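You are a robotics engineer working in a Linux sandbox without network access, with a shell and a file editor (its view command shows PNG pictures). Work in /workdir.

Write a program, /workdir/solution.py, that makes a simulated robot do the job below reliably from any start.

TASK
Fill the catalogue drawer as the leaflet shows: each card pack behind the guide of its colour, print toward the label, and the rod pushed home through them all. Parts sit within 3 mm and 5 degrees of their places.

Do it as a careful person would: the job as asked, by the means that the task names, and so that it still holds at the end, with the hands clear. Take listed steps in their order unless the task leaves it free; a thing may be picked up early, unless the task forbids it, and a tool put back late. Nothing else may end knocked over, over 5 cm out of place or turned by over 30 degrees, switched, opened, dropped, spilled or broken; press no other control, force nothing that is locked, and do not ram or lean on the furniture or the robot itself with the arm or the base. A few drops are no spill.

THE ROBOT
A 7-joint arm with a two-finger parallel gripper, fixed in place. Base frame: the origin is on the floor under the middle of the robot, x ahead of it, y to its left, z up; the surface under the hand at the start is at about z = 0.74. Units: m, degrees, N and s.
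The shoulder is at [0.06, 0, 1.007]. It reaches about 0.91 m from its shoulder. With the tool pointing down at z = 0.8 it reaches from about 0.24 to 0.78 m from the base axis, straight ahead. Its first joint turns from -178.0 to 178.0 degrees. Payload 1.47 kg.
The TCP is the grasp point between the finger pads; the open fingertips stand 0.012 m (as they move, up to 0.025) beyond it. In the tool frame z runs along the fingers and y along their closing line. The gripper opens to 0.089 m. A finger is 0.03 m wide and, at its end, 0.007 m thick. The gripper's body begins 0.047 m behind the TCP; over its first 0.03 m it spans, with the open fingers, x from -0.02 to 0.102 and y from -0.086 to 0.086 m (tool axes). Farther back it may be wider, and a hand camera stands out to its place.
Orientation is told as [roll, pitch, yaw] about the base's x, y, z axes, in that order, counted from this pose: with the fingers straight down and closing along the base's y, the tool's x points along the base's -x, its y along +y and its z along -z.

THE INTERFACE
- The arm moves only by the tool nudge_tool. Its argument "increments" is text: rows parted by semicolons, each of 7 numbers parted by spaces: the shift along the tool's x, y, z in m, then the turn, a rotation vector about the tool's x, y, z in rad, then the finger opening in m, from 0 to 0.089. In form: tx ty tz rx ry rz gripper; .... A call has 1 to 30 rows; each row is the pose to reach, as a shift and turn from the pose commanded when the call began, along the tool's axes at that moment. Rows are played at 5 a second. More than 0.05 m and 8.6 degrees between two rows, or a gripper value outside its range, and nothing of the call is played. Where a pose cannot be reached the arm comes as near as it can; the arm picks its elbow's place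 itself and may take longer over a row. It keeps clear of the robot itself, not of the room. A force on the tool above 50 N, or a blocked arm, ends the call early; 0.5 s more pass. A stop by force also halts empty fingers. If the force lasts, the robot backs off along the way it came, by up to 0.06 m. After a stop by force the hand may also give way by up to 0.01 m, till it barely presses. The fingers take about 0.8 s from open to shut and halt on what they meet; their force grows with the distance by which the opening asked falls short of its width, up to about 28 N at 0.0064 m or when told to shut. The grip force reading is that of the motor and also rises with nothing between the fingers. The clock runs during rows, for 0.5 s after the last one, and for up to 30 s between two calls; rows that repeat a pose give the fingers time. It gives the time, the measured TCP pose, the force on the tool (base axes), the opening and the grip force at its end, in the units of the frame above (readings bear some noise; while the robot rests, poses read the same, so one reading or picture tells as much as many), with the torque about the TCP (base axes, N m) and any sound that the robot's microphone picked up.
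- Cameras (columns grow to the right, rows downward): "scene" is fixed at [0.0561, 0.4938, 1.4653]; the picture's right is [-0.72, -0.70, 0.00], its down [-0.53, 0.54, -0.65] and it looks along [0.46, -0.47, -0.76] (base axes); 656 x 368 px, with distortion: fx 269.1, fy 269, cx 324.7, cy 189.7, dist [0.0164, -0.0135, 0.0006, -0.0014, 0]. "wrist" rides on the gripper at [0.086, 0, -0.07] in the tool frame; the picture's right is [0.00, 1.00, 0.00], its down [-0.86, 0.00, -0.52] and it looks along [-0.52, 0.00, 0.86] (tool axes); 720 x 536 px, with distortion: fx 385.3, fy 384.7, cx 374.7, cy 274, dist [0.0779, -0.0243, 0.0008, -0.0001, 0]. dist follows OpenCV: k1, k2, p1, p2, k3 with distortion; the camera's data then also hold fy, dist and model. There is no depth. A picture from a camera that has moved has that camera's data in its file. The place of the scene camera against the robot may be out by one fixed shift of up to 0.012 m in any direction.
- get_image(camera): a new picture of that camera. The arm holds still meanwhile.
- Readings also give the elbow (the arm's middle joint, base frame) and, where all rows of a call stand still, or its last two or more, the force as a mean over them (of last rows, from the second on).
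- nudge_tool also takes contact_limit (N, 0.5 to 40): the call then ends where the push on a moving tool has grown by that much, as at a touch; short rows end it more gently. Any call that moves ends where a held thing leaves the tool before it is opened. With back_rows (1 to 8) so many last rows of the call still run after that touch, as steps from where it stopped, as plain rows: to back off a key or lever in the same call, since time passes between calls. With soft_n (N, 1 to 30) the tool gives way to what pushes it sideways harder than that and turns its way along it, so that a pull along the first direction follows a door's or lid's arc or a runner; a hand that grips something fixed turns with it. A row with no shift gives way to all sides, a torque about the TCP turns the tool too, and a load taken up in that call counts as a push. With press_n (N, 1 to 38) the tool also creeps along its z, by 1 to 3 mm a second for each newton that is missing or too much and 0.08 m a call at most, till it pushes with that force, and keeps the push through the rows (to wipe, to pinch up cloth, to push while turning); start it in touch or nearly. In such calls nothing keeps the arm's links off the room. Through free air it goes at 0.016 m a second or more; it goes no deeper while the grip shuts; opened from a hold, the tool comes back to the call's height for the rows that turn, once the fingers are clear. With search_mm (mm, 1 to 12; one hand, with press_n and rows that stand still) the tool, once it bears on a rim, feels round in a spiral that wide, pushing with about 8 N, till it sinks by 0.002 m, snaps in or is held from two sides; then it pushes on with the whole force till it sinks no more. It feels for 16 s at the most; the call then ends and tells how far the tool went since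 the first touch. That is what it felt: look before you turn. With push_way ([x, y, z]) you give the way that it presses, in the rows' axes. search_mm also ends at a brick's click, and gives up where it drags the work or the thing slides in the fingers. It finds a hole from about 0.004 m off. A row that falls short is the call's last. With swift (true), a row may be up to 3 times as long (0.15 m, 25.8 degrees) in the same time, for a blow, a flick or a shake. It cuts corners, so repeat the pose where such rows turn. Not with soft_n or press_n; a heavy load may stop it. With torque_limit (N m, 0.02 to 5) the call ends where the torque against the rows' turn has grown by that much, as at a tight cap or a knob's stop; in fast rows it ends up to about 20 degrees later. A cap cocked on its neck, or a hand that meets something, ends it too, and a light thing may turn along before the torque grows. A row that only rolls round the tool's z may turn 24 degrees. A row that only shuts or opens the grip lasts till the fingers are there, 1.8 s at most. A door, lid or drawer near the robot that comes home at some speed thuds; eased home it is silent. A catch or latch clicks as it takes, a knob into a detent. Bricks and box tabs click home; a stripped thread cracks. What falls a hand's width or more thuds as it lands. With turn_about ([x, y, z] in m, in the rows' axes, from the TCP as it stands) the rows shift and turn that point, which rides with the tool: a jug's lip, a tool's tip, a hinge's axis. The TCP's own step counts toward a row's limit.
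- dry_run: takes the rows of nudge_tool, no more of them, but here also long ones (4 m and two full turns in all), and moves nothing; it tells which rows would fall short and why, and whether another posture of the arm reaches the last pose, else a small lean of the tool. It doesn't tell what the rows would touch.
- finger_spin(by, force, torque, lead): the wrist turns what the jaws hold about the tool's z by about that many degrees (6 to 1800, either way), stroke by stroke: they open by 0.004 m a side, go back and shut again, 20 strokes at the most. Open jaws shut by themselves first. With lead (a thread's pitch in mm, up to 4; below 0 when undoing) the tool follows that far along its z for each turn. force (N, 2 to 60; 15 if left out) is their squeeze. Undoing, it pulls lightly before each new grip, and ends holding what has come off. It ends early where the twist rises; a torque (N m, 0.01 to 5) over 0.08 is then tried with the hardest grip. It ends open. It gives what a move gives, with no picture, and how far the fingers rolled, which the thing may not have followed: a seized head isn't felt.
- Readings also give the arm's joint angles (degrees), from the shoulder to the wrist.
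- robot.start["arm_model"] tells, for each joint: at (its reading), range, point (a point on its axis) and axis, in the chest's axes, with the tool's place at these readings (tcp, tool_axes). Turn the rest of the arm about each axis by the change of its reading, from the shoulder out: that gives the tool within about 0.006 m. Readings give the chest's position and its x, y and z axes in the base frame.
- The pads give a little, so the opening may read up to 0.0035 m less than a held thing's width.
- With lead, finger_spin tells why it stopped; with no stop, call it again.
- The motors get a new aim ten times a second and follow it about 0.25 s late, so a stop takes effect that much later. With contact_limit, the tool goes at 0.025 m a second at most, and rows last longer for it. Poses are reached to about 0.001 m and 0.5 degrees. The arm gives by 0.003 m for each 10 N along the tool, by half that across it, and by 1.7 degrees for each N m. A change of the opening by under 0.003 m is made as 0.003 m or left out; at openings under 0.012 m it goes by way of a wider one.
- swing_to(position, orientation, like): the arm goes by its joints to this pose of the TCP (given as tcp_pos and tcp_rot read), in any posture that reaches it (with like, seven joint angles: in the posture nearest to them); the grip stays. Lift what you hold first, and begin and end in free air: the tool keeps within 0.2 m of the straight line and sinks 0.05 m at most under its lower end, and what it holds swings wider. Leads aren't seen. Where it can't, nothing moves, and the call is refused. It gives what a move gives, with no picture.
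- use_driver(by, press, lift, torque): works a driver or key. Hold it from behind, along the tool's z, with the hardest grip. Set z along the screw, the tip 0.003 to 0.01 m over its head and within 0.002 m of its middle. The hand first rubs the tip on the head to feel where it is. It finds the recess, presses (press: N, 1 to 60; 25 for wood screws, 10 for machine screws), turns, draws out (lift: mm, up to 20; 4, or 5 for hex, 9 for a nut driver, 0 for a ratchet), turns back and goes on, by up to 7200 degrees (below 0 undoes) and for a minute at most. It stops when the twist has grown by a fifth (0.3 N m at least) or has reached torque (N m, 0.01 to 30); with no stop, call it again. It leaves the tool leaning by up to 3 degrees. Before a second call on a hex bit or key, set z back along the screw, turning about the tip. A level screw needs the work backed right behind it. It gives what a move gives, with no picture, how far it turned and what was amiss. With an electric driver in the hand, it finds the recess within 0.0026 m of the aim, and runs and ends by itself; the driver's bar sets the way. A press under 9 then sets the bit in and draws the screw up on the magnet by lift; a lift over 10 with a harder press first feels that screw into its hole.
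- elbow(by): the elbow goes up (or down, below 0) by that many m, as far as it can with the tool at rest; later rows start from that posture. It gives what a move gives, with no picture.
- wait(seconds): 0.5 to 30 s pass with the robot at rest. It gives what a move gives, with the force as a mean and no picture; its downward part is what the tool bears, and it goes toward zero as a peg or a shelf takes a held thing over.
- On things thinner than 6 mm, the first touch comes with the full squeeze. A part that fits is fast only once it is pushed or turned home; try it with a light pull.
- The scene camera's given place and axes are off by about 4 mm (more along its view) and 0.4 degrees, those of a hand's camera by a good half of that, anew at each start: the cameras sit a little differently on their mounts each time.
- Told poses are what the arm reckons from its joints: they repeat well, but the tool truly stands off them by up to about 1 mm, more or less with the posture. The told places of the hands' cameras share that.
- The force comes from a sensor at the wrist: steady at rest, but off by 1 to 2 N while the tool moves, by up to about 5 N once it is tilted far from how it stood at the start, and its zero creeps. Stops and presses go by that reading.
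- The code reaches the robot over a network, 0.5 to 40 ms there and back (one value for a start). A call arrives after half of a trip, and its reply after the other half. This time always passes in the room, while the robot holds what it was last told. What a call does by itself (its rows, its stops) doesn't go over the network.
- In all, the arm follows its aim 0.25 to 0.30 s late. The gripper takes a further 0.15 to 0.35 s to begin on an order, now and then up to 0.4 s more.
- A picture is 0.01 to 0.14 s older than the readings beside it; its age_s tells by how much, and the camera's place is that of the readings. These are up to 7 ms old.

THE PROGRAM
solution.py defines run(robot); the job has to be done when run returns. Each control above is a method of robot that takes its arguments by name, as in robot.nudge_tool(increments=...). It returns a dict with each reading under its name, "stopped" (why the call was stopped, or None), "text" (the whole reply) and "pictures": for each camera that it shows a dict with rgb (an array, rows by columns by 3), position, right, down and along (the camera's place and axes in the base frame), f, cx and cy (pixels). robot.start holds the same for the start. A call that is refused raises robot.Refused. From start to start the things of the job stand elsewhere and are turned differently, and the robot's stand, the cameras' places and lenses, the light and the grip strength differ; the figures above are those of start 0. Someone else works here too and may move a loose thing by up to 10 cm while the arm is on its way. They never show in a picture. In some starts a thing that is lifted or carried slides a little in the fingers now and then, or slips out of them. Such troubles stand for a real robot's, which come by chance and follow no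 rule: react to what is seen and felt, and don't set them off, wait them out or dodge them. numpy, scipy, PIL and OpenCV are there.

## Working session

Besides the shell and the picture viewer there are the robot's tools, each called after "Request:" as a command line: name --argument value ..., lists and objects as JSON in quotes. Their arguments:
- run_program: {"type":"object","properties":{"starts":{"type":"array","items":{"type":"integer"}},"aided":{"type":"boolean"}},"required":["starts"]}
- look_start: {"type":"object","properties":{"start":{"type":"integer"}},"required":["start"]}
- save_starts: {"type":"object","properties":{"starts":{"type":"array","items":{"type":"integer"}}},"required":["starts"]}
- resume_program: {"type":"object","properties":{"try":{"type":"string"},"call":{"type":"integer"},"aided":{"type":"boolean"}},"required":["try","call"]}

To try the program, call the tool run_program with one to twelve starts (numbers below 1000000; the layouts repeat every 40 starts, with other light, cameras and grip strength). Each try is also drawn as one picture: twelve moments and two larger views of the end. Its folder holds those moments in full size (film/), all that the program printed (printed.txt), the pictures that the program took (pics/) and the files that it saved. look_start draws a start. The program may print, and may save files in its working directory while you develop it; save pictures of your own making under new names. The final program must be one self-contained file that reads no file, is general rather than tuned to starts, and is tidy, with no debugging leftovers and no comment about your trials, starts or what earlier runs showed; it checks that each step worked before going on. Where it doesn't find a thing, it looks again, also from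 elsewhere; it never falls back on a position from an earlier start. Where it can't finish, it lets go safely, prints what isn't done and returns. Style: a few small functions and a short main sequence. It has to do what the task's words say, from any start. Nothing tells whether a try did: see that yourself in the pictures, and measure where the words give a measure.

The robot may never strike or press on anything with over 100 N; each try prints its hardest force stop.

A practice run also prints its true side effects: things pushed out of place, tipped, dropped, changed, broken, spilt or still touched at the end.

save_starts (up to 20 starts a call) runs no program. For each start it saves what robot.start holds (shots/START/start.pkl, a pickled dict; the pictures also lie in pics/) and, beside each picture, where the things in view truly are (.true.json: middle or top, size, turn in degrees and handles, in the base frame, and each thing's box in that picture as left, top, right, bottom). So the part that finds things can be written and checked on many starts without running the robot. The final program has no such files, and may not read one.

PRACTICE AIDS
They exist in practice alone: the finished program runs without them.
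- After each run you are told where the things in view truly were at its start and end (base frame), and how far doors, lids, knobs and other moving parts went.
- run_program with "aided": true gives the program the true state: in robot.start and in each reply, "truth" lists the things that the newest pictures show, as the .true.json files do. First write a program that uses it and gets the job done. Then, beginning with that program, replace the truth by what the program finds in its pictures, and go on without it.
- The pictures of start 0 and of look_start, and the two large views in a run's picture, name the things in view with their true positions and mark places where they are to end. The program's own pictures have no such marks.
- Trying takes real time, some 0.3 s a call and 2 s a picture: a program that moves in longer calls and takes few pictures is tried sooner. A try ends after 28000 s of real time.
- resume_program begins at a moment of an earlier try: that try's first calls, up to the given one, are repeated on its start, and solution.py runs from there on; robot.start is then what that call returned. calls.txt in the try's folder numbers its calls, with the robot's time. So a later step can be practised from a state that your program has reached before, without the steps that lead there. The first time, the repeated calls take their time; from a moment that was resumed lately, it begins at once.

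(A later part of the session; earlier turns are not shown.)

Request:
run_program --starts '[209,217,18,4]'

```text
start 209: the program ran to its end; ended at 522 s after 300 calls; force stops 0; side effects: none; picture: runs/038_start209/film.png
truly, at the start (base frame, m): catalogue drawer middle [0.601, 0.037, 0.787], turned -114.0 degrees; guide card middle [0.408, -0.344, 0.793], turned -107.0 degrees; card pack middle [0.584, 0.369, 0.783], turned -77.0 degrees; guide card middle [0.377, -0.448, 0.793], turned -107.0 degrees; card pack middle [0.379, 0.416, 0.783], turned -81.0 degrees; guide card middle [0.439, -0.241, 0.793], turned -107.0 degrees; card pack middle [0.405, 0.251, 0.783], turned -81.0 degrees; guide card middle [0.398, -0.379, 0.793], turned -107.0 degrees; card pack middle [0.597, 0.315, 0.783], turned -77.0 degrees; guide card middle [0.429, -0.275, 0.793], turned -107.0 degrees; card pack middle [0.396, 0.306, 0.783], turned -81.0 degrees; guide card middle [0.388, -0.413, 0.793], turned -107.0 degrees; card pack middle [0.572, 0.424, 0.783], turned -77.0 degrees; guide card middle [0.419, -0.31, 0.793], turned -107.0 degrees; card pack middle [0.388, 0.361, 0.783], turned -81.0 degrees; follower block middle [0.609, 0.26, 0.785], turned -77.0 degrees
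truly, at the end (base frame, m): catalogue drawer middle [0.601, 0.035, 0.787], turned -102.0 degrees; guide card middle [0.408, -0.343, 0.793], turned -106.0 degrees; card pack middle [0.584, 0.369, 0.783], turned -77.0 degrees; guide card middle [0.378, -0.447, 0.793], turned -106.0 degrees; card pack middle [0.379, 0.416, 0.783], turned -81.0 degrees; guide card middle [0.439, -0.239, 0.793], turned -106.0 degrees; card pack middle [0.405, 0.251, 0.783], turned -81.0 degrees; guide card middle [0.398, -0.378, 0.793], turned -106.0 degrees; card pack middle [0.597, 0.315, 0.783], turned -77.0 degrees; guide card middle [0.426, -0.275, 0.793], turned -106.0 degrees; card pack middle [0.396, 0.306, 0.783], turned -81.0 degrees; guide card middle [0.388, -0.412, 0.793], turned -106.0 degrees; card pack middle [0.572, 0.424, 0.783], turned -77.0 degrees; guide card middle [0.418, -0.308, 0.793], turned -106.0 degrees; card pack middle [0.388, 0.361, 0.783], turned -81.0 degrees; follower block middle [0.609, 0.26, 0.785], turned -77.0 degrees
the rod cannot be taken as it lies
the rod cannot be taken as it lies

start 217: the program ran to its end; ended at 197 s after 116 calls; force stops 0; side effects: none; picture: runs/038_start217/film.png
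truly, at the start (base frame, m): catalogue drawer middle [0.626, -0.089, 0.787], turned -89.0 degrees; guide card middle [0.433, -0.376, 0.793], turned -93.0 degrees; card pack middle [0.689, 0.266, 0.783], turned -102.0 degrees; guide card middle [0.428, -0.484, 0.793], turned -93.0 degrees; card pack middle [0.458, 0.329, 0.783], turned -94.0 degrees; guide card middle [0.438, -0.268, 0.793], turned -93.0 degrees; card pack middle [0.446, 0.162, 0.783], turned -94.0 degrees; guide card middle [0.431, -0.412, 0.793], turned -93.0 degrees; card pack middle [0.677, 0.211, 0.783], turned -102.0 degrees; guide card middle [0.436, -0.304, 0.793], turned -93.0 degrees; card pack middle [0.45, 0.217, 0.783], turned -94.0 degrees; guide card middle [0.43, -0.448, 0.793], turned -93.0 degrees; card pack middle [0.7, 0.321, 0.783], turned -102.0 degrees; guide card middle [0.434, -0.34, 0.793], turned -93.0 degrees; card pack middle [0.454, 0.273, 0.783], turned -94.0 degrees; follower block middle [0.665, 0.156, 0.785], turned -102.0 degrees
truly, at the end (base frame, m): catalogue drawer middle [0.626, -0.089, 0.787], turned -89.0 degrees; guide card middle [0.433, -0.375, 0.793], turned -93.0 degrees; card pack middle [0.689, 0.266, 0.783], turned -102.0 degrees; guide card middle [0.428, -0.483, 0.793], turned -93.0 degrees; card pack middle [0.458, 0.329, 0.783], turned -94.0 degrees; guide card middle [0.438, -0.269, 0.793], turned -93.0 degrees; card pack middle [0.446, 0.162, 0.783], turned -94.0 degrees; guide card middle [0.431, -0.411, 0.793], turned -93.0 degrees; card pack middle [0.677, 0.211, 0.783], turned -102.0 degrees; guide card middle [0.434, -0.305, 0.793], turned -93.0 degrees; card pack middle [0.45, 0.217, 0.783], turned -94.0 degrees; guide card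 middle [0.43, -0.447, 0.793], turned -93.0 degrees; card pack middle [0.7, 0.321, 0.783], turned -102.0 degrees; guide card middle [0.434, -0.339, 0.793], turned -93.0 degrees; card pack middle [0.454, 0.273, 0.783], turned -94.0 degrees; follower block middle [0.665, 0.156, 0.785], turned -102.0 degrees
the rod cannot be taken as it lies
the rod cannot be taken as it lies

start 18: the program ran to its end; ended at 585 s after 282 calls; force stops 0; side effects: none; picture: runs/038_start18/film.png
truly, at the start (base frame, m): catalogue drawer middle [0.624, -0.064, 0.787], turned 79.0 degrees; guide card middle [0.564, -0.443, 0.793], turned -81.0 degrees; card pack middle [0.686, 0.267, 0.783], turned -98.0 degrees; guide card middle [0.58, -0.55, 0.793], turned -81.0 degrees; card pack middle [0.425, 0.323, 0.783], turned -91.0 degrees; guide card middle [0.548, -0.336, 0.793], turned -81.0 degrees; card pack middle [0.422, 0.155, 0.783], turned -91.0 degrees; guide card middle [0.569, -0.479, 0.793], turned -81.0 degrees; card pack middle [0.678, 0.211, 0.783], turned -98.0 degrees; guide card middle [0.553, -0.372, 0.793], turned -81.0 degrees; card pack middle [0.423, 0.211, 0.783], turned -91.0 degrees; guide card middle [0.574, -0.514, 0.793], turned -81.0 degrees; card pack middle [0.694, 0.322, 0.783], turned -98.0 degrees; guide card middle [0.558, -0.408, 0.793], turned -81.0 degrees; card pack middle [0.424, 0.267, 0.783], turned -91.0 degrees; follower block middle [0.67, 0.156, 0.785], turned -98.0 degrees
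truly, at the end (base frame, m): catalogue drawer middle [0.615, -0.063, 0.787], turned 103.0 degrees; guide card middle [0.53, -0.418, 0.793], turned -104.0 degrees; card pack middle [0.686, 0.267, 0.783], turned -98.0 degrees; guide card middle [0.504, -0.523, 0.793], turned -104.0 degrees; card pack middle [0.425, 0.323, 0.783], turned -91.0 degrees; guide card middle [0.553, -0.312, 0.793], turned -104.0 degrees; card pack middle [0.422, 0.155, 0.783], turned -91.0 degrees; guide card middle [0.521, -0.453, 0.793], turned -104.0 degrees; card pack middle [0.678, 0.211, 0.783], turned -98.0 degrees; guide card middle [0.545, -0.349, 0.793], turned -104.0 degrees; card pack middle [0.423, 0.211, 0.783], turned -91.0 degrees; guide card middle [0.512, -0.488, 0.793], turned -104.0 degrees; card pack middle [0.694, 0.322, 0.783], turned -98.0 degrees; guide card middle [0.537, -0.383, 0.793], turned -104.0 degrees; card pack middle [0.424, 0.267, 0.783], turned -91.0 degrees; follower block middle [0.67, 0.156, 0.785], turned -98.0 degrees
the rod cannot be taken as it lies
the rod cannot be taken as it lies

start 4: the program ran to its end; ended at 204 s after 122 calls; force stops 0; side effects: none; picture: runs/038_start4/film.png
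truly, at the start (base frame, m): catalogue drawer middle [0.57, -0.052, 0.787], turned -102.0 degrees; guide card middle [0.449, -0.413, 0.793], turned -99.0 degrees; card pack middle [0.618, 0.29, 0.783], turned -84.0 degrees; guide card middle [0.433, -0.52, 0.793], turned -99.0 degrees; card pack middle [0.375, 0.346, 0.783], turned -85.0 degrees; guide card middle [0.466, -0.306, 0.793], turned -99.0 degrees; card pack middle [0.389, 0.179, 0.783], turned -85.0 degrees; guide card middle [0.444, -0.449, 0.793], turned -99.0 degrees; card pack middle [0.625, 0.235, 0.783], turned -84.0 degrees; guide card middle [0.46, -0.342, 0.793], turned -99.0 degrees; card pack middle [0.384, 0.235, 0.783], turned -85.0 degrees; guide card middle [0.438, -0.484, 0.793], turned -99.0 degrees; card pack middle [0.612, 0.346, 0.783], turned -84.0 degrees; guide card middle [0.455, -0.378, 0.793], turned -99.0 degrees; card pack middle [0.379, 0.29, 0.783], turned -85.0 degrees; follower block middle [0.631, 0.179, 0.785], turned -84.0 degrees
truly, at the end (base frame, m): catalogue drawer middle [0.57, -0.052, 0.787], turned -90.0 degrees; guide card middle [0.449, -0.413, 0.793], turned -99.0 degrees; card pack middle [0.618, 0.29, 0.783], turned -84.0 degrees; guide card middle [0.433, -0.52, 0.793], turned -99.0 degrees; card pack middle [0.375, 0.346, 0.783], turned -85.0 degrees; guide card middle [0.466, -0.306, 0.793], turned -99.0 degrees; card pack middle [0.389, 0.179, 0.783], turned -85.0 degrees; guide card middle [0.444, -0.449, 0.793], turned -99.0 degrees; card pack middle [0.625, 0.235, 0.783], turned -84.0 degrees; guide card middle [0.46, -0.342, 0.793], turned -99.0 degrees; card pack middle [0.384, 0.235, 0.783], turned -85.0 degrees; guide card middle [0.438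, -0.484, 0.793], turned -99.0 degrees; card pack middle [0.612, 0.346, 0.783], turned -84.0 degrees; guide card middle [0.455, -0.378, 0.793], turned -99.0 degrees; card pack middle [0.379, 0.29, 0.783], turned -85.0 degrees; follower block middle [0.631, 0.179, 0.785], turned -84.0 degrees
the rod cannot be taken as it lies
the rod cannot be taken as it lies
```

```bash
cd /workdir && wc -l src/*.py && cat src/h_lost.py src/f_rod.py src/m_main.py
```

```text
  306 src/a_core.py
  132 src/b_find.py
   12 src/build.py
  162 src/c_arm.py
  132 src/d_job.py
  213 src/e_parts.py
  109 src/f_rod.py
   96 src/g_room.py
  285 src/h_lost.py
   99 src/m_main.py
 1546 total
from g_room import *

# ---------------------------------------------------------------- parts that have fallen or slid

RAYS = lattice(np.arange(-200, 200) / 200, np.arange(-150, 150) / 200, 1)[:, :, 0]


def evidence(view, part, things):
    """For each of the rays: how far it runs free, and whether it meets the part's colour (1), another (-1), or
    one that a known thing explains (0)."""
    rays, frames = RAYS[::2, ::2], [inv(thing.pose) @ view.pose for thing in things]
    depths = [(TABLE - view.pose[2, 3]) / np.minimum(rays @ view.pose[2, :3], -0.01)] + \
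        [ranges(thing.solid, frame[:3, 3], rays @ frame[:3, :3].T) for thing, frame in zip(things, frames)]
    depth, owner = (np.kron(nearest(depths, 0), np.ones((2, 2))) for nearest in (np.min, np.argmin))
    cast = np.mean([thing.colour / PACKS[thing.name] for thing in things if thing.name in PACKS], 0)
    pixels, own = view.pixels(RAYS), np.log(np.add(IN_THE_OPEN[part.name], 5))
    shade, free = np.log(view.sample(pixels) / cast + 5), view.sample(pixels, view.free) > 0
    light, tint = shade.mean(2), own - own.mean()
    error = shade - np.clip(shade @ tint / (tint @ tint), 0.9, 1.6)[..., None] * tint
    match = np.exp(-error.var(2) / 0.03 ** 2 / 2)
    dark = np.full(free.shape, own.mean() - 0.4 - 3 * np.linalg.norm(tint))
    for region in (free & (owner == number) for number in np.unique(owner[free])):
        if np.percentile(match[region], 30) > 0.4:
            dark[region] = np.percentile(light[region], 60) + 0.05
    return depth, free * (match * (1 + np.clip((light - dark) / 0.12, 0, 1)) - 1 - 0.1 * ('pack' in part.name))


def sights_of(part, views, things):
    return [(view, evidence(view, part, [thing for thing in things if thing is not part])) for view in views]


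def votes(sight, points):
    """What the evidence of one view says about points in the camera's frame."""
    cells = np.clip(200 * points[..., :2] / points[..., 2:] + (200.5, 150.5), 0, (399, 299)).astype(int)
    depth, vote = (image[cells[..., 0], cells[..., 1]] for image in sight)
    return vote * (points[..., 2] < depth + 3)


def mean_votes(sights, points):
    return np.mean([votes(sight, apply(inv(view.pose), points)) for view, sight in sights], 0)


def coverage(size, view, sight, turns, places):
    """How much of the part's colour a box covers in a view, for many turns and places of its middle."""
    steps = [(np.arange(count) + 0.5) * side / count - side / 2 for side, count in zip(size, size // 12 + 1)]
    axes, middles, total = view.pose[:3, :3].T @ turns.as_matrix(), apply(inv(view.pose), places), 0
    for axis in range(3):
        face, facing = cloud(*(0 if i == axis else steps[i] for i in range(3))), (axes[..., axis] * middles).sum(1)
        centres = middles - axes[..., axis] * np.sign(facing)[:, None] * size[axis] / 2
        total += votes(sight, face @ axes.transpose(0, 2, 1) + centres[:, None]).mean(1) * np.abs(facing) / size[axis]
    return total * size[0] * 300 ** 2 / middles[:, 2] ** 3 * (middles[:, 2] > 120)


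def likely_poses(part, sights, point):
    """The poses of a part's middle near a point that cover its colour best, found by a swarm of guesses."""
    random = np.random.default_rng(0)
    places = (*point[:2], TABLE) + random.uniform((-220, -220, 0), (220, 220, 170), (250000, 3))
    weights = np.maximum(mean_votes(sights, places), 0.02) ** 3
    places, turns = random.choice(places, 3000, p=weights / weights.sum()), Rotation.random(3000, random)
    scores = np.full(3000, -np.inf)
    for spread, count in zip(np.geomspace(25, 0.7, 200), np.geomspace(3000, 30, 200).astype(int)):
        noise = spread * random.normal(size=(len(scores), 6)) * (random.random((len(scores), 6)) < 0.6)
        trial = turns * Rotation.from_rotvec(1.5 * noise[:, 3:], degrees=True), places + turns.apply(noise[:, :3])
        gained = np.mean([coverage(part.size, *sight, *trial) for sight in sights], 0)
        gained -= abs(trial[1][:, 2] - TABLE) / 1500 * ('pack' in part.name)
        keep = np.argsort(-np.maximum(scores, gained))[:count]
        keep += len(scores) * (gained > scores)[keep]
        turns, places = Rotation.concatenate([turns, trial[0]])[keep], np.vstack([places, trial[1]])[keep]
        scores = np.r_[scores, gained][keep]
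    return [pose(*place, *turn.as_euler('xyz', degrees=True)) for place, turn in zip(places[::8], turns[::8])], scores[0]


def marks_agree(part, views, things):
    """How well the views show the part's hole, and its title or tab, where they should be."""
    found = []
    for view, side in itertools.product(views, (1, -1)):
        points = apply(part.pose, cloud(side * (part.size[0] / 2 + 0.2), (-9, -1.2, 1.2, 9), 10))
        if view.sees(points, things).all():
            left, *middle, right = view.sample(view.project(points))
            found.append(min(np.linalg.norm(middle - (left + right) / 2, axis=1).min() / 0.1, 2) - 1)
        if 'pack' in part.name:
            found += [side * np.sign(contrast - 0.04) for contrast in print_contrast(part, side, [view], things)]
    return np.sum(found) / (len(found) + 1) + (2 * tab_shows(part, 0, views, things) if 'guide' in part.name else 0)


def fit_loose(part, views, things, point):
    """Finds a part that may lie any way. Its marks and its last pose tell apart the half turns that look alike."""
    before, middle, body = part.pose, pose(z=part.size[2] / 2), Thing('body', part.boxes[:1], pose())
    others = [thing for thing in things if thing is not part]
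    guesses, cover = likely_poses(part, sights_of(part, views, things), point)

    def best_of(guesses):
        fits = []
        for guess in guesses:
            body.place = guess @ inv(middle)
            fits.append((fit(body, views, others + [body], (6, 6, 6, 5, 5, 5), (10, 6, 4, 3, 2)), body.place @ middle))
        return max(fits, key=lambda result: result[0])

    def agreement(place):
        part.move_to(place)
        return marks_agree(part, views, things) + np.trace(before[:3, :3].T @ place[:3, :3]) / 4

    _, best = best_of(guesses + [before @ middle])
    quality, best = best_of(best @ pose(*shift) for shift in np.vstack([np.zeros(3), 8 * np.eye(3), -8 * np.eye(3)]))
    if abs(best[2, 0]) > 0.998 and abs(best[2, 3] - TABLE - part.size[0] / 2) < 2.5:
        best = pose(*best[:2, 3], TABLE + part.size[0] / 2, 0, 90, yaw_of(best @ pose(yaw=90)) - 90)
    half_turns = pose(), pose(roll=180), pose(pitch=180), pose(yaw=180)
    part.move_to(max((best @ turn @ inv(middle) for turn in half_turns), key=agreement))
    log('LOCATED', part.name, round(quality, 2), round(cover, 2), part.pose[:3, 3], angles_of(part.pose))  # dbg
    return quality * (cover > 0.02)


def find_knob(rod, sights, places):
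    """Moves the rod to the one of these poses at which its knob shows best. Returns the share of it that shows."""
    knob, shaft = cloud(range(1, 20, 2), (-6, 6), 0), cloud(range(-260, 0, 8), (-1.5, 1.5), 0)
    rod.move_to(max(places, key=lambda place: mean_votes(sights, apply(place, knob)).sum()))
    return (1 + mean_votes(sights, apply(rod.pose, np.vstack([knob, shaft]))).mean()) / 2


def fit_loose_rod(rod, views, things, point):
    """Finds the rod as a line of its colour, with the knob at one end."""
    sights = sights_of(rod, views, things)
    (line, *_), _ = likely_poses(rod, sights, point)
    line = pose(*line[:3, 3], 0, *angles_of(line)[1:])
    quality = find_knob(rod, sights, [line @ pose(yaw=yaw) @ pose(x) for yaw in (0, 180) for x in range(40, 220)])
    fit(rod, views, things, (0, 2, 2, 0, 1, 1), (3, 2, 2))
    log('LOCATED rod', round(quality, 2), 0, rod.pose[:3, 3], angles_of(rod.pose))  # dbg
    return quality


def locate(arm, desk, part):
    """Looks for a part from four sides, round where it was last and then round where it seems to be."""
    part.hand_over(None)
    last, point = part.pose, np.r_[part.middle[:2], TABLE + 50]
    fit_part = fit_loose_rod if part is desk.rod else fit_loose
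    for turn in (90, 70, 110, 50):
        sides = ((-turn, 30), (0, 30), (0, -20), (turn, 30))
        views = [view for heading, slant in sides
                 for view in arm.look(point, azimuth(pose(*point)) + heading, 340, slant)]
        part.move_to(last)
        quality = fit_part(part, views, desk.things, point) if len(views) > 1 else 0
        snap('located', arm, desk)  # dbg
        if quality > (0.55 if np.linalg.norm((part.middle - point)[:2]) < 80 else 0.85):
            return
        point = part.middle if quality > 0.3 else point
    raise Failed(f'the {part.name} has fallen and was not found again')


def loose_grips(part):
    """Grips on a part from all sides, on its faces and on its long edges: each with its width and how poor it is."""
    thickness, _, top = part.size
    for side, y in itertools.product((90, -90), (0, -25, 25, -48, 48) + (-66, 66) * ('guide' in part.name)):
        for z, lean in itertools.product((17, top / 2, top - 17), range(-180, 180, 15)):
            yield fingertips(0, y, z, side, lean) @ pose(z=10), thickness, abs(y) / 2
        if any(tab[2] - 18 < y < tab[3] + 18 for tab in part.boxes[1:]):
            continue
        for face, lean, sink in itertools.product((90, -90), range(-45, 46, 15), (14, 10, 6, 3, 2, 1)):
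            tips = fingertips(0, y, 15 * abs(np.sin(np.radians(lean))) - sink, side, lean) @ pose(z=shortening(top))
            yield pose(z=top / 2, pitch=face) @ tips, top, abs(y) / 2 + 40 - 2 * sink


def stances(arm, desk, part):
    """How a part can stand at the drawer's front, upright or on end: each way with how poor it is.

    From a good one it can be put in. From a poor one, a thick part can still be turned upright."""
    _, length, top = part.size
    on_end = [pose(z=length / 2, roll=roll) @ pose(z=-top / 2) for roll in (90, -90)]
    base, ways = (AGAINST_FRONT, on_end) if 'guide' in part.name else (ON_FRONT, on_end + [pose()])
    lies, found = part.pose, []
    for place in (base @ pose(yaw=yaw) @ way for way in ways for yaw in (0, 180)):
        part.move_to(desk.drawer.pose @ place)
        if plan_grip(arm, desk, part):
            found.append((place, 0))
        elif base is ON_FRONT and part.pose[:2, 2] @ part.pose[:2, 3] < -100:
            found.append((place, 200))
    part.move_to(lies)
    return found


def plan_turn(arm, desk, part, ways):
    """A grip on a part that lies awkwardly, its width, and the stance that the part can be brought to; or None."""
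    def effort(option):
        (grip, _, poor_grip), (place, poor_stance) = option
        return poor_grip + poor_stance + sum(60 * tool[2, 2] + max(abs(heading_of(tool) - azimuth(tool)) - 90, 0) / 4
                                             for tool in (part.pose @ grip, desk.drawer.pose @ place @ grip))

    grips = [grip for grip in loose_grips(part) if can_take(arm, desk, part, *grip[:2])]
    for (grip, width, _), (place, _) in ranked(itertools.product(grips, ways), effort, part.fumbles):
        tool = desk.drawer.pose @ place @ grip
        if tool[2, 2] < -0.15 and clear(tool, width + 10, desk.without(part)) and arm.reaches(tool, raised(tool, SWING)):
            return grip, width, place
    return None


def turn_up(arm, desk, part):
    """Takes a part that can't be put in as it lies, and stands it at the drawer's front. False if there is no way."""
    for view in arm.look(apply(desk.drawer.pose, (60, 0, 60))):
        stands_still(arm, desk, desk.drawer, view)
    plan = plan_turn(arm, desk, part, stances(arm, desk, part))
    if plan:
        grip, width, place = plan
        log('REGRASP', width, angles_of(part.pose @ grip), angles_of(place))  # dbg
        if fetch(arm, part, grip, width):
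            set_down(arm, desk, part, place)
    return plan is not None


def slides(arm, desk, part, sure):
    """The free, level shifts after which a part can be taken; then, unless they have to be sure, all others."""
    def meetings(shift, margin):
        return sum(thing.meets(part.boxes, pose(*share * shift[:2], 14) @ lies, margin)
                   for thing in desk.without(part) for share in (0.25, 0.5, 0.75, 1))

    def helps(shift):
        part.move_to(pose(*shift) @ lies)
        plan = plan_turn(arm, desk, part, ways)
        part.move_to(lies)
        return plan is not None

    lies, ways = part.pose, stances(arm, desk, part)
    shifts = ranked((apply(pose(yaw=yaw_of(lies @ pose(yaw=90)) + turn), (distance, 0, 0))
                     for distance in (45, 90, 140) for turn in range(0, 360, 30)),
                    lambda shift: 10 * meetings(shift, -2) + meetings(shift, 15), part.nudges)
    yield from (shift for shift in shifts if not meetings(shift, -2) and helps(0.85 * shift) and helps(shift))
    yield from () if sure else shifts


def nudge(arm, desk, part, shifts):
    """Draws a part by one of the shifts, with the shut fingertips on its upper face. False if there is no way."""
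    upper = np.argmax(np.abs(part.pose[2, :3]))
    face = np.eye(3)[upper] * np.sign(part.pose[2, upper]) * part.size / 2
    point = apply(part.pose, face + (0, 0, part.size[2] / 2))
    tools = [fingertips(*point + (0, 0, 8), azimuth(part.pose) + turn, lean)
             for lean in (0, 12) for turn in (0, 45, -45, 90, -90, 135, -135)]
    for shift, tool in ((shift, tool) for shift in shifts for tool in tools):
        path = [pose(*share * shift) @ tool for share in (0, 0.5, 1)]
        if all(clear(place, 0, desk.without(part)) and arm.reaches(place, raised(place, 160)) for place in path):
            log('NUDGE', part.name, point, shift, angles_of(tool))  # dbg
            arm.opening, part.nudges = 0, part.nudges + 1
            arm.travel(pose(z=20) @ tool)
            if not arm.move(pose(z=-20) @ tool, step=3, contact_limit=2):
                arm.move(pose(*shift) @ arm.aim, step=2, press_n=5, push_way=(-tool[2, :3]).tolist())
                log('   nudged', (arm.pose - path[2])[:3, 3], arm.state['force'], arm.state['text'].splitlines()[-1])  # dbg
            arm.aim = arm.pose
            arm.move(pose(z=40) @ arm.aim, step=10)
            return True
    return False


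def see_rod(arm, desk):
    """Looks at the drawer's front, and then at the rod. Tells whether it lies on its rest."""
    rod, drawer = desk.rod, desk.drawer
    for _ in range(3):
        for view in arm.look(apply(drawer.pose, (90, 0, 60)), heading_of(drawer.pose @ rod_grip(0, 0)), 260, slant=20):
            stands_still(arm, desk, drawer, view)
        snap('front', arm, desk)  # dbg
        for view in arm.look(apply(rod.pose, (-100, 0, 0)), heading_of(rod.pose @ rod_grip(0, 0)), distance=260):
            if stands_still(arm, desk, desk.rest, view):
                places = [desk.rest.pose @ ON_REST @ pose(x) for x in range(-14, 40)]
                quality = find_knob(rod, sights_of(rod, [view], desk.things), places)
                fit(rod, [view], desk.things, (0, 1, 0, 0, 0, 0.5))
                log('rod seen', round(quality, 2), rod.place[:3, 3], 't', arm.state['time_s'])  # dbg
                snap('rod', arm, desk)  # dbg
                return quality > 0.6
    return False


def recover_rod(arm, desk):
    """One attempt to bring the rod from where it has fallen back to its rest."""
    def effort(option):
        x, depth, roll, heading, lean = option
        return abs(x + 90) / 3 - 3 * depth + abs(roll) + abs(lean) + heading / 10

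    rod = desk.rod
    locate(arm, desk, rod)
    options = itertools.product(range(-50, -180, -20), (10, 6, 4), ROLLS, (0, 180), (0, 15, -15))
    for x, depth, roll, heading, lean in ranked(options, effort, rod.fumbles):
        grip = pose(roll=roll) @ fingertips(x, 0, -depth, heading, lean)
        if all(clear(tool, 20, desk.without(rod)) and arm.reaches(tool, raised(tool, 160))
               for tool in (rod.pose @ grip, backed(rod.pose @ grip, 35), desk.rest.pose @ ON_REST @ grip)):
            log('ROD grip', x, depth, roll, heading, lean)  # dbg
            if take_rod(arm, rod, grip):
                put_back(arm, desk)
            return
    raise Failed('the rod cannot be taken as it lies')
from e_parts import *


# ---------------------------------------------------------------- the rod

ROLLS = (0, 15, -15, 30, -30)
ON_REST = pose(4, 0, 32)


def rod_place(depth):
    """The rod's pose in the drawer's frame, with its tip that deep in the hole."""
    return pose(398 - depth, 0, 24)


def rod_grip(roll, lean):
    return pose(roll=roll) @ fingertips(-70, 0, -10, 0, lean)


def rod_push(depth, roll, lean):
    """The tool's pose in the drawer's frame, with the shut fingers at the knob."""
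    return rod_place(depth) @ pose(roll=roll) @ fingertips(35.5, 0, -7, 0, np.interp(depth, (130, 240), (lean, -15)))


def plan_rod(arm, desk, yielding=(), give=32):
    """The hand's lean on the rod, and its roll about it to take it and to put it in; None if there is no way.

    The drawer is taken as filled, the stands as empty, and the yielding ones as shifted out of the way."""
    drawer = desk.drawer.pose
    stands = [Thing('stand', stand.boxes + np.array([1, -1, 1, -1, 0, 0]) * give * (stand in yielding), stand.pose)
              for stand in desk.stands]
    if any(thing.meets([(130, 440, -12, 12, 16, 16)], drawer, 9) for thing in (desk.rest, desk.leaflet, *stands)):
        return None
    things = [Thing('drawer', desk.drawer.solid + CONTENTS, drawer), desk.rest, desk.leaflet, *stands]

    def works(*tools):
        return all(clear(tool, 20, things) for tool in tools) and arm.reaches(raised(tools[0], 130), *tools)

    for lean, roll in itertools.product((0, 20), ROLLS):
        if works(*(drawer @ rod_place(depth) @ rod_grip(roll, lean) for depth in (-25, 70, 150 - lean)),
                 drawer @ rod_push(135 - lean, roll, lean), drawer @ rod_push(272, roll, lean)):
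            for first_roll in ROLLS:
                if works(desk.rod.pose @ rod_grip(first_roll, lean)):
                    return lean, first_roll, roll
    return None


def take_rod(arm, rod, grip):
    """Takes the rod and lifts it a little. Returns False if the hand doesn't get hold of it."""
    tool = rod.pose @ grip
    arm.opening = 20.0
    arm.travel(raised(pose(z=35) @ tool, 130), 130)
    arm.move(backed(tool, 35), step=10)
    if arm.move(tool, step=5, contact_limit=5) and arm.take(rod, grip, 4.8):
        arm.move(pose(z=30) @ arm.aim, step=8)
        return True
    rod.fumbles += 1
    arm.grip(20)
    return False


def insert_rod(arm, desk, lean, turn):
    """Puts the held rod so far in that it carries itself, and lets it go. Returns that depth; 0 if the rod catches."""
    rod = desk.rod

    def at(depth, z=0.0):
        return desk.drawer.pose @ pose(z=z) @ rod_place(depth) @ pose(roll=turn) @ inv(rod.place)

    arm.travel(at(-25, 110), 130)
    if arm.move(at(-25, 30), step=12) and arm.move(at(-25), at(-8), step=4, contact_limit=4):
        if arm.move(at(20), step=2, contact_limit=4):
            arm.move(at(150 - lean), step=4, contact_limit=6)
    tip = apply(inv(desk.drawer.pose) @ rod.pose, (-272, 0, 0))
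    log('   rod in', tip, arm.state['force'], arm.state['ft_torque'])  # dbg
    if 126 - tip[0] < 100:
        arm.move(at(-25), at(-25, 30), step=6)
        return 0
    arm.grip(16)
    rod.hand_over(desk.drawer)
    arm.move(raised(arm.aim, 70), step=10)
    return 126 - tip[0]


def put_back(arm, desk):
    """Lays the held rod on its rest again."""
    tool = desk.rest.pose @ ON_REST @ inv(desk.rod.place)
    arm.travel(pose(z=60) @ tool)
    arm.move(tool, step=3, contact_limit=4)
    log('ROD back', (arm.pose - tool)[2, 3].round(1))  # dbg
    arm.grip(20)
    desk.rod.carrier, desk.rod.place = desk.rest, ON_REST


def push_rod(arm, desk, depth, lean, roll):
    """Pushes on the knob until the rod is home."""
    def at(depth):
        return desk.drawer.pose @ rod_push(depth, roll, lean)

    arm.opening = 0
    arm.move(raised(at(depth - 15), 70), step=20)
    arm.move(at(depth - 15), step=8)
    arm.move(at(150), at(240), at(266), step=4, contact_limit=8)
    arm.move(at(275), step=1, contact_limit=4)
    depth = 433.5 - apply(inv(desk.drawer.pose) @ arm.pose, (0, 0, 25))[0]
    log('   pushed', round(depth, 1), arm.state['force'])  # dbg
    arm.aim = arm.pose
    arm.move(at(depth - 20), step=8)
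    arm.move(raised(arm.aim, 130), step=20)
    if depth < 270:
        raise Failed('the rod is not home')
from h_lost import *


# ---------------------------------------------------------------- the job

def move_in(arm, desk, part, grip, lift):
    """One attempt to bring a part from where it is to its place."""
    height = height_for(part)
    if (part.carrier is None or see_in_stand(arm, desk, part, grip)) and fetch(arm, part, grip, part.size[0]):
        arm.travel(raised(hold_at(desk, part), height), height)
        if not put(arm, desk, part, lift):
            put_aside(arm, desk, part)


def fill_in(arm, desk, part):
    """Puts a part into the drawer and checks it; after a mishap, looks where it is and goes on from there.

    Returns False if the part has to wait until its neighbours are out of the way."""
    nudged = False
    for attempt in range(14):
        if attempt or part.carrier is None:
            locate(arm, desk, part)
        shift = offset(desk, part)
        try:
            if np.linalg.norm(shift[:3, 3]) < 12 and np.trace(shift[:3, :3]) > 2.9:
                part.carrier, part.place = desk.drawer, place_of(part.name)
            elif plan := plan_grip(arm, desk, part):
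                move_in(arm, desk, part, *plan)
            elif part.carrier:
                return False
            elif not turn_up(arm, desk, part):
                nudged = nudge(arm, desk, part, slides(arm, desk, part, sure=nudged))
                if not nudged:
                    return False
        except Dropped:
            part.hand_over(None)
            arm.grip(part.size[0] + 14)
        if part.carrier is desk.drawer and (is_seated(arm, desk, part) or press_down(arm, desk, part)):
            return True
    raise Failed(f'the {part.name} does not go in')


def fill_in_next(arm, desk, names):
    """Puts in the first of the named parts that can be taken and whose place is free, and returns its name."""
    for name in names:
        part, place = desk.part(name), desk.drawer.pose @ place_of(name)
        if not any(other.meets([(0, 0, -60, 60, 5, 150)], place, 0) for other in desk.without(part)):
            if fill_in(arm, desk, part):
                return name
    raise Failed(f'the {names[0]} cannot be taken as it lies')


def thread_rod(arm, desk):
    """Puts the rod through the filled drawer. If it catches or falls, begins again from its rest."""
    for _ in range(8):
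        try:
            if desk.rod.carrier is None or not see_rod(arm, desk):
                recover_rod(arm, desk)
                continue
            plan = plan_rod(arm, desk) or plan_rod(arm, desk, desk.stands, give=3)
            log('rod plan', plan)  # dbg
            if plan is None:
                raise Failed('the rod has no free way in')
            lean, first_roll, roll = plan
            if take_rod(arm, desk.rod, rod_grip(first_roll, lean)):
                if depth := insert_rod(arm, desk, lean, roll - first_roll):
                    return push_rod(arm, desk, depth, lean, roll)
                put_back(arm, desk)
        except Dropped:
            desk.rod.hand_over(None)
            arm.grip(20)
    raise Failed('the rod does not go in')


def let_go(arm):
    """Lowers what the fingers hold until it bears on something, and lifts the hand clear."""
    with contextlib.suppress(Dropped):
        if arm.held:
            arm.move(pose(z=TABLE + 20 - arm.aim[2, 3]) @ arm.aim, step=5, contact_limit=3)
            arm.grip(arm.held + 10)
    arm.move(raised(arm.aim, SWING), step=15)


def run(robot):
    arm = Arm(robot)
    to_do = ['follower', *(f'{colour} {kind}' for colour in TABS for kind in ('guide', 'pack'))]
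    try:
        desk = find_everything(arm)
        snap('survey', arm, desk)  # dbg
        make_room(arm, desk)
        while to_do:
            to_do.remove(fill_in_next(arm, desk, to_do))
        thread_rod(arm, desk)
        print('The drawer is filled and the rod is home.')
    except (Failed, robot.Refused) as failure:
        print(f'Stopped, as {failure}. Not in place:', ', '.join(to_do + ['rod']))
        snap('failed', arm, desk)  # dbg
        arm.picture(); robot.get_image(camera='scene')  # dbg
    let_go(arm)
```

```bash
cd /workdir && cat tmp/sum.sh; tmp/sum.sh 038 40 209 217 18 4; cat tmp/x11.py tmp/stress.py
```

```text
#!/bin/bash
# usage: sum.sh batch maxlines start...
b=$1; n=$2; shift 2
for s in "$@"; do echo "== $s"; awk '/LOCATED/{l=1} / grip \[/{if(l){sub(/.* grip/,"GRIP"); sub(/ t .*/,""); print}; l=0; next} /CAUGHT|DROPPED|PRESSED|LOCATED|REGRASP|SET DOWN|NUDGE|gripped 7|AGAIN|FORCED|beside -?[24]|corner [A-Za-z]* -?0.45|ROD/' /workdir/runs/${b}_start$s/log.txt | sed 's/ chest.*//; s/  */ /g; s/forced release//; s/SET DOWN.*\[.* \(-\?[0-9.]*\) \?\] \[.*/down \1/; s/\(\[\| \)\(-\?[0-9]\{2,3\}\|-\?[1-9]\|-0\)\.[0-9]\?/\1\2/g; s/\[ /[/g; s/ \+\]/]/g; s/  */ /g' | cut -c1-78 | awk '/^(FORCED|DROPPED|AGAIN|NUDGE|PRESSED|ROD)/{printf "\n%s",$0; f=/^FORCED/; next} /^CAUGHT/{if(f) printf " | C %s",$NF; else printf "\n%s",$0; f=0; next} {sub(/LOCATED [a-z]*( guide| pack)?/,"LOC"); printf " | %s",$0}' | grep -v "^AGAIN drawer 0.[0-9]* \[-\?[01]" | head -$n; done
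== 209

FORCED rod 9
DROPPED [526 -310 889] 140 | LOC 0.7 0 [512 -377 749] [-0 -1 -102]
ROD grip -150 4 0 180 0
ROD back -0
FORCED rod 12
DROPPED [526 -307 820] 215 | LOC 0.54 0 [506 -404 736] [0. 3 -102] | LOC 0.76 0 [513 -374 752] [-0 -2 -102]
ROD grip -70 4 -15 0 0 | LOC 0.56 0 [485 -426 734] [-0 4 -104] | LOC 0.73 0 [501 -373 746] [0. -0 -103]
ROD grip -150 4 0 180 0
ROD back 0.1
FORCED rod 8
DROPPED [527 -309 894] 364 | LOC 0.67 0 [515 -383 748] [0. -0 -102]
ROD grip -150 6 0 180 0
ROD back 1
FORCED rod 8
DROPPED [526 -309 895] 436 | LOC 0.47 0 [535 -374 764] [0. -7 -101] | LOC 0.5 0 [513 -443 731] [-0 5 -103] | LOC 0.58 0 [591 -88 745] [-0 -0 78] | LOC 0.64 0 [526 -393 738] [-0 1 -102]
== 217

FORCED rod 5
DROPPED [567 -341 895] 106 | LOC 0.67 0 [551 -318 751] [-0 -1 -88] | LOC 0.53 0 [550 -309 738] [0. 5 -87] | LOC 0.56 0 [555 -339 738] [-0 5 -86] | LOC 0.67 0 [551 -318 750] [-0 -2 -88]
== 18

AGAIN guide stand 0.72 [-0 -5] 2
AGAIN guide stand 0.74 [-0 -4] 1
FORCED rod 12
DROPPED [485 87 895] 267 | LOC 0.56 0 [511 -19 748] [0. -0 -27]
ROD grip -130 6 0 0 0
ROD back 0.9
FORCED rod 8
DROPPED [465 13 895] 350 | LOC 0.65 0 [521 -57 749] [0. -1 -37]
ROD grip -130 6 0 0 0
ROD back 0.6
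FORCED rod 5
DROPPED [450 -44 895] 428 | LOC 0.76 0 [481 -146 750] [-0 -0 -55]
ROD grip -50 4 -15 180 0
ROD back -0
FORCED rod 10
DROPPED [474 46 894] 501 | LOC 0.53 0 [352 19 737] [-0 5 164] | LOC 0.54 0 [499 -20 751] [0. -2 -15] | LOC 0.65 0 [497 -20 753] [0. -3 -15] | LOC 0.63 0 [499 -20 750] [0. -3 -15]
== 4

FORCED rod 11
DROPPED [570 -406 889] 144 | LOC 0.71 0 [571 -474 749] [-0 -1 -89] | LOC 0.5 0 [574 -448 728] [0. 6 -88] | LOC 0.71 0 [571 -475 751] [0. -4 -90]
def run(robot):
    """Practice: the rod alone, with forced drops."""
    robot = Slippery(robot, int(robot.start['tcp_pos'][0] * 1e4))
    arm = Arm(robot)
    desk = find_everything(arm); make_room(arm, desk)
    real, left = globals()['take_rod'], [4]
    def forced(arm, rod, grip):
        on_rest = rod.carrier is not None
        held = real(arm, rod, grip)
        if held and on_rest and left[0]:
            left[0] -= 1; robot.left = int(robot.rng.integers(0, 13)); log('FORCED rod', robot.left)
        return held
    globals()['take_rod'] = forced
    for _ in range(2):
        try:
            thread_rod(arm, desk); print('home'); break
        except Failed as f:
            print(f)
    let_go(arm)
class Slippery:
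    """Practice only: opens the fingers in the middle of a carry."""
    def __init__(self, robot, seed):
        self.robot, self.rng, self.left, self.width = robot, np.random.default_rng(seed), None, 0.089
    def __getattr__(self, name):
        return getattr(self.robot, name)
    def nudge_tool(self, increments, **options):
        rows = [r.split() for r in increments.split(';')]
        moving = any(abs(float(v)) > 1e-4 for v in rows[-1][:3])
        if self.left is not None and float(rows[0][6]) == 0 and self.width > 0.001 and moving:
            if self.left < len(rows) or options:
                k = 0 if options else self.left
                self.left = None
                rows = (rows + [rows[-1]] * 3)[:k + 4]
                rows = [r[:6] + ['%.4f' % (self.width + 0.01) if i >= k else '0'] for i, r in enumerate(rows)]
                self.robot.nudge_tool(increments=';'.join(' '.join(r) for r in rows))
                state = self.robot.nudge_tool(increments='0 0 0 0 0 0 0;0 0 0 0 0 0 0')
                state['stopped'] = 'forced release'; self.width = state['width']
                return state
            self.left -= len(rows)
        state = self.robot.nudge_tool(increments=increments, **options)
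        self.width = state['width']
        return state
```

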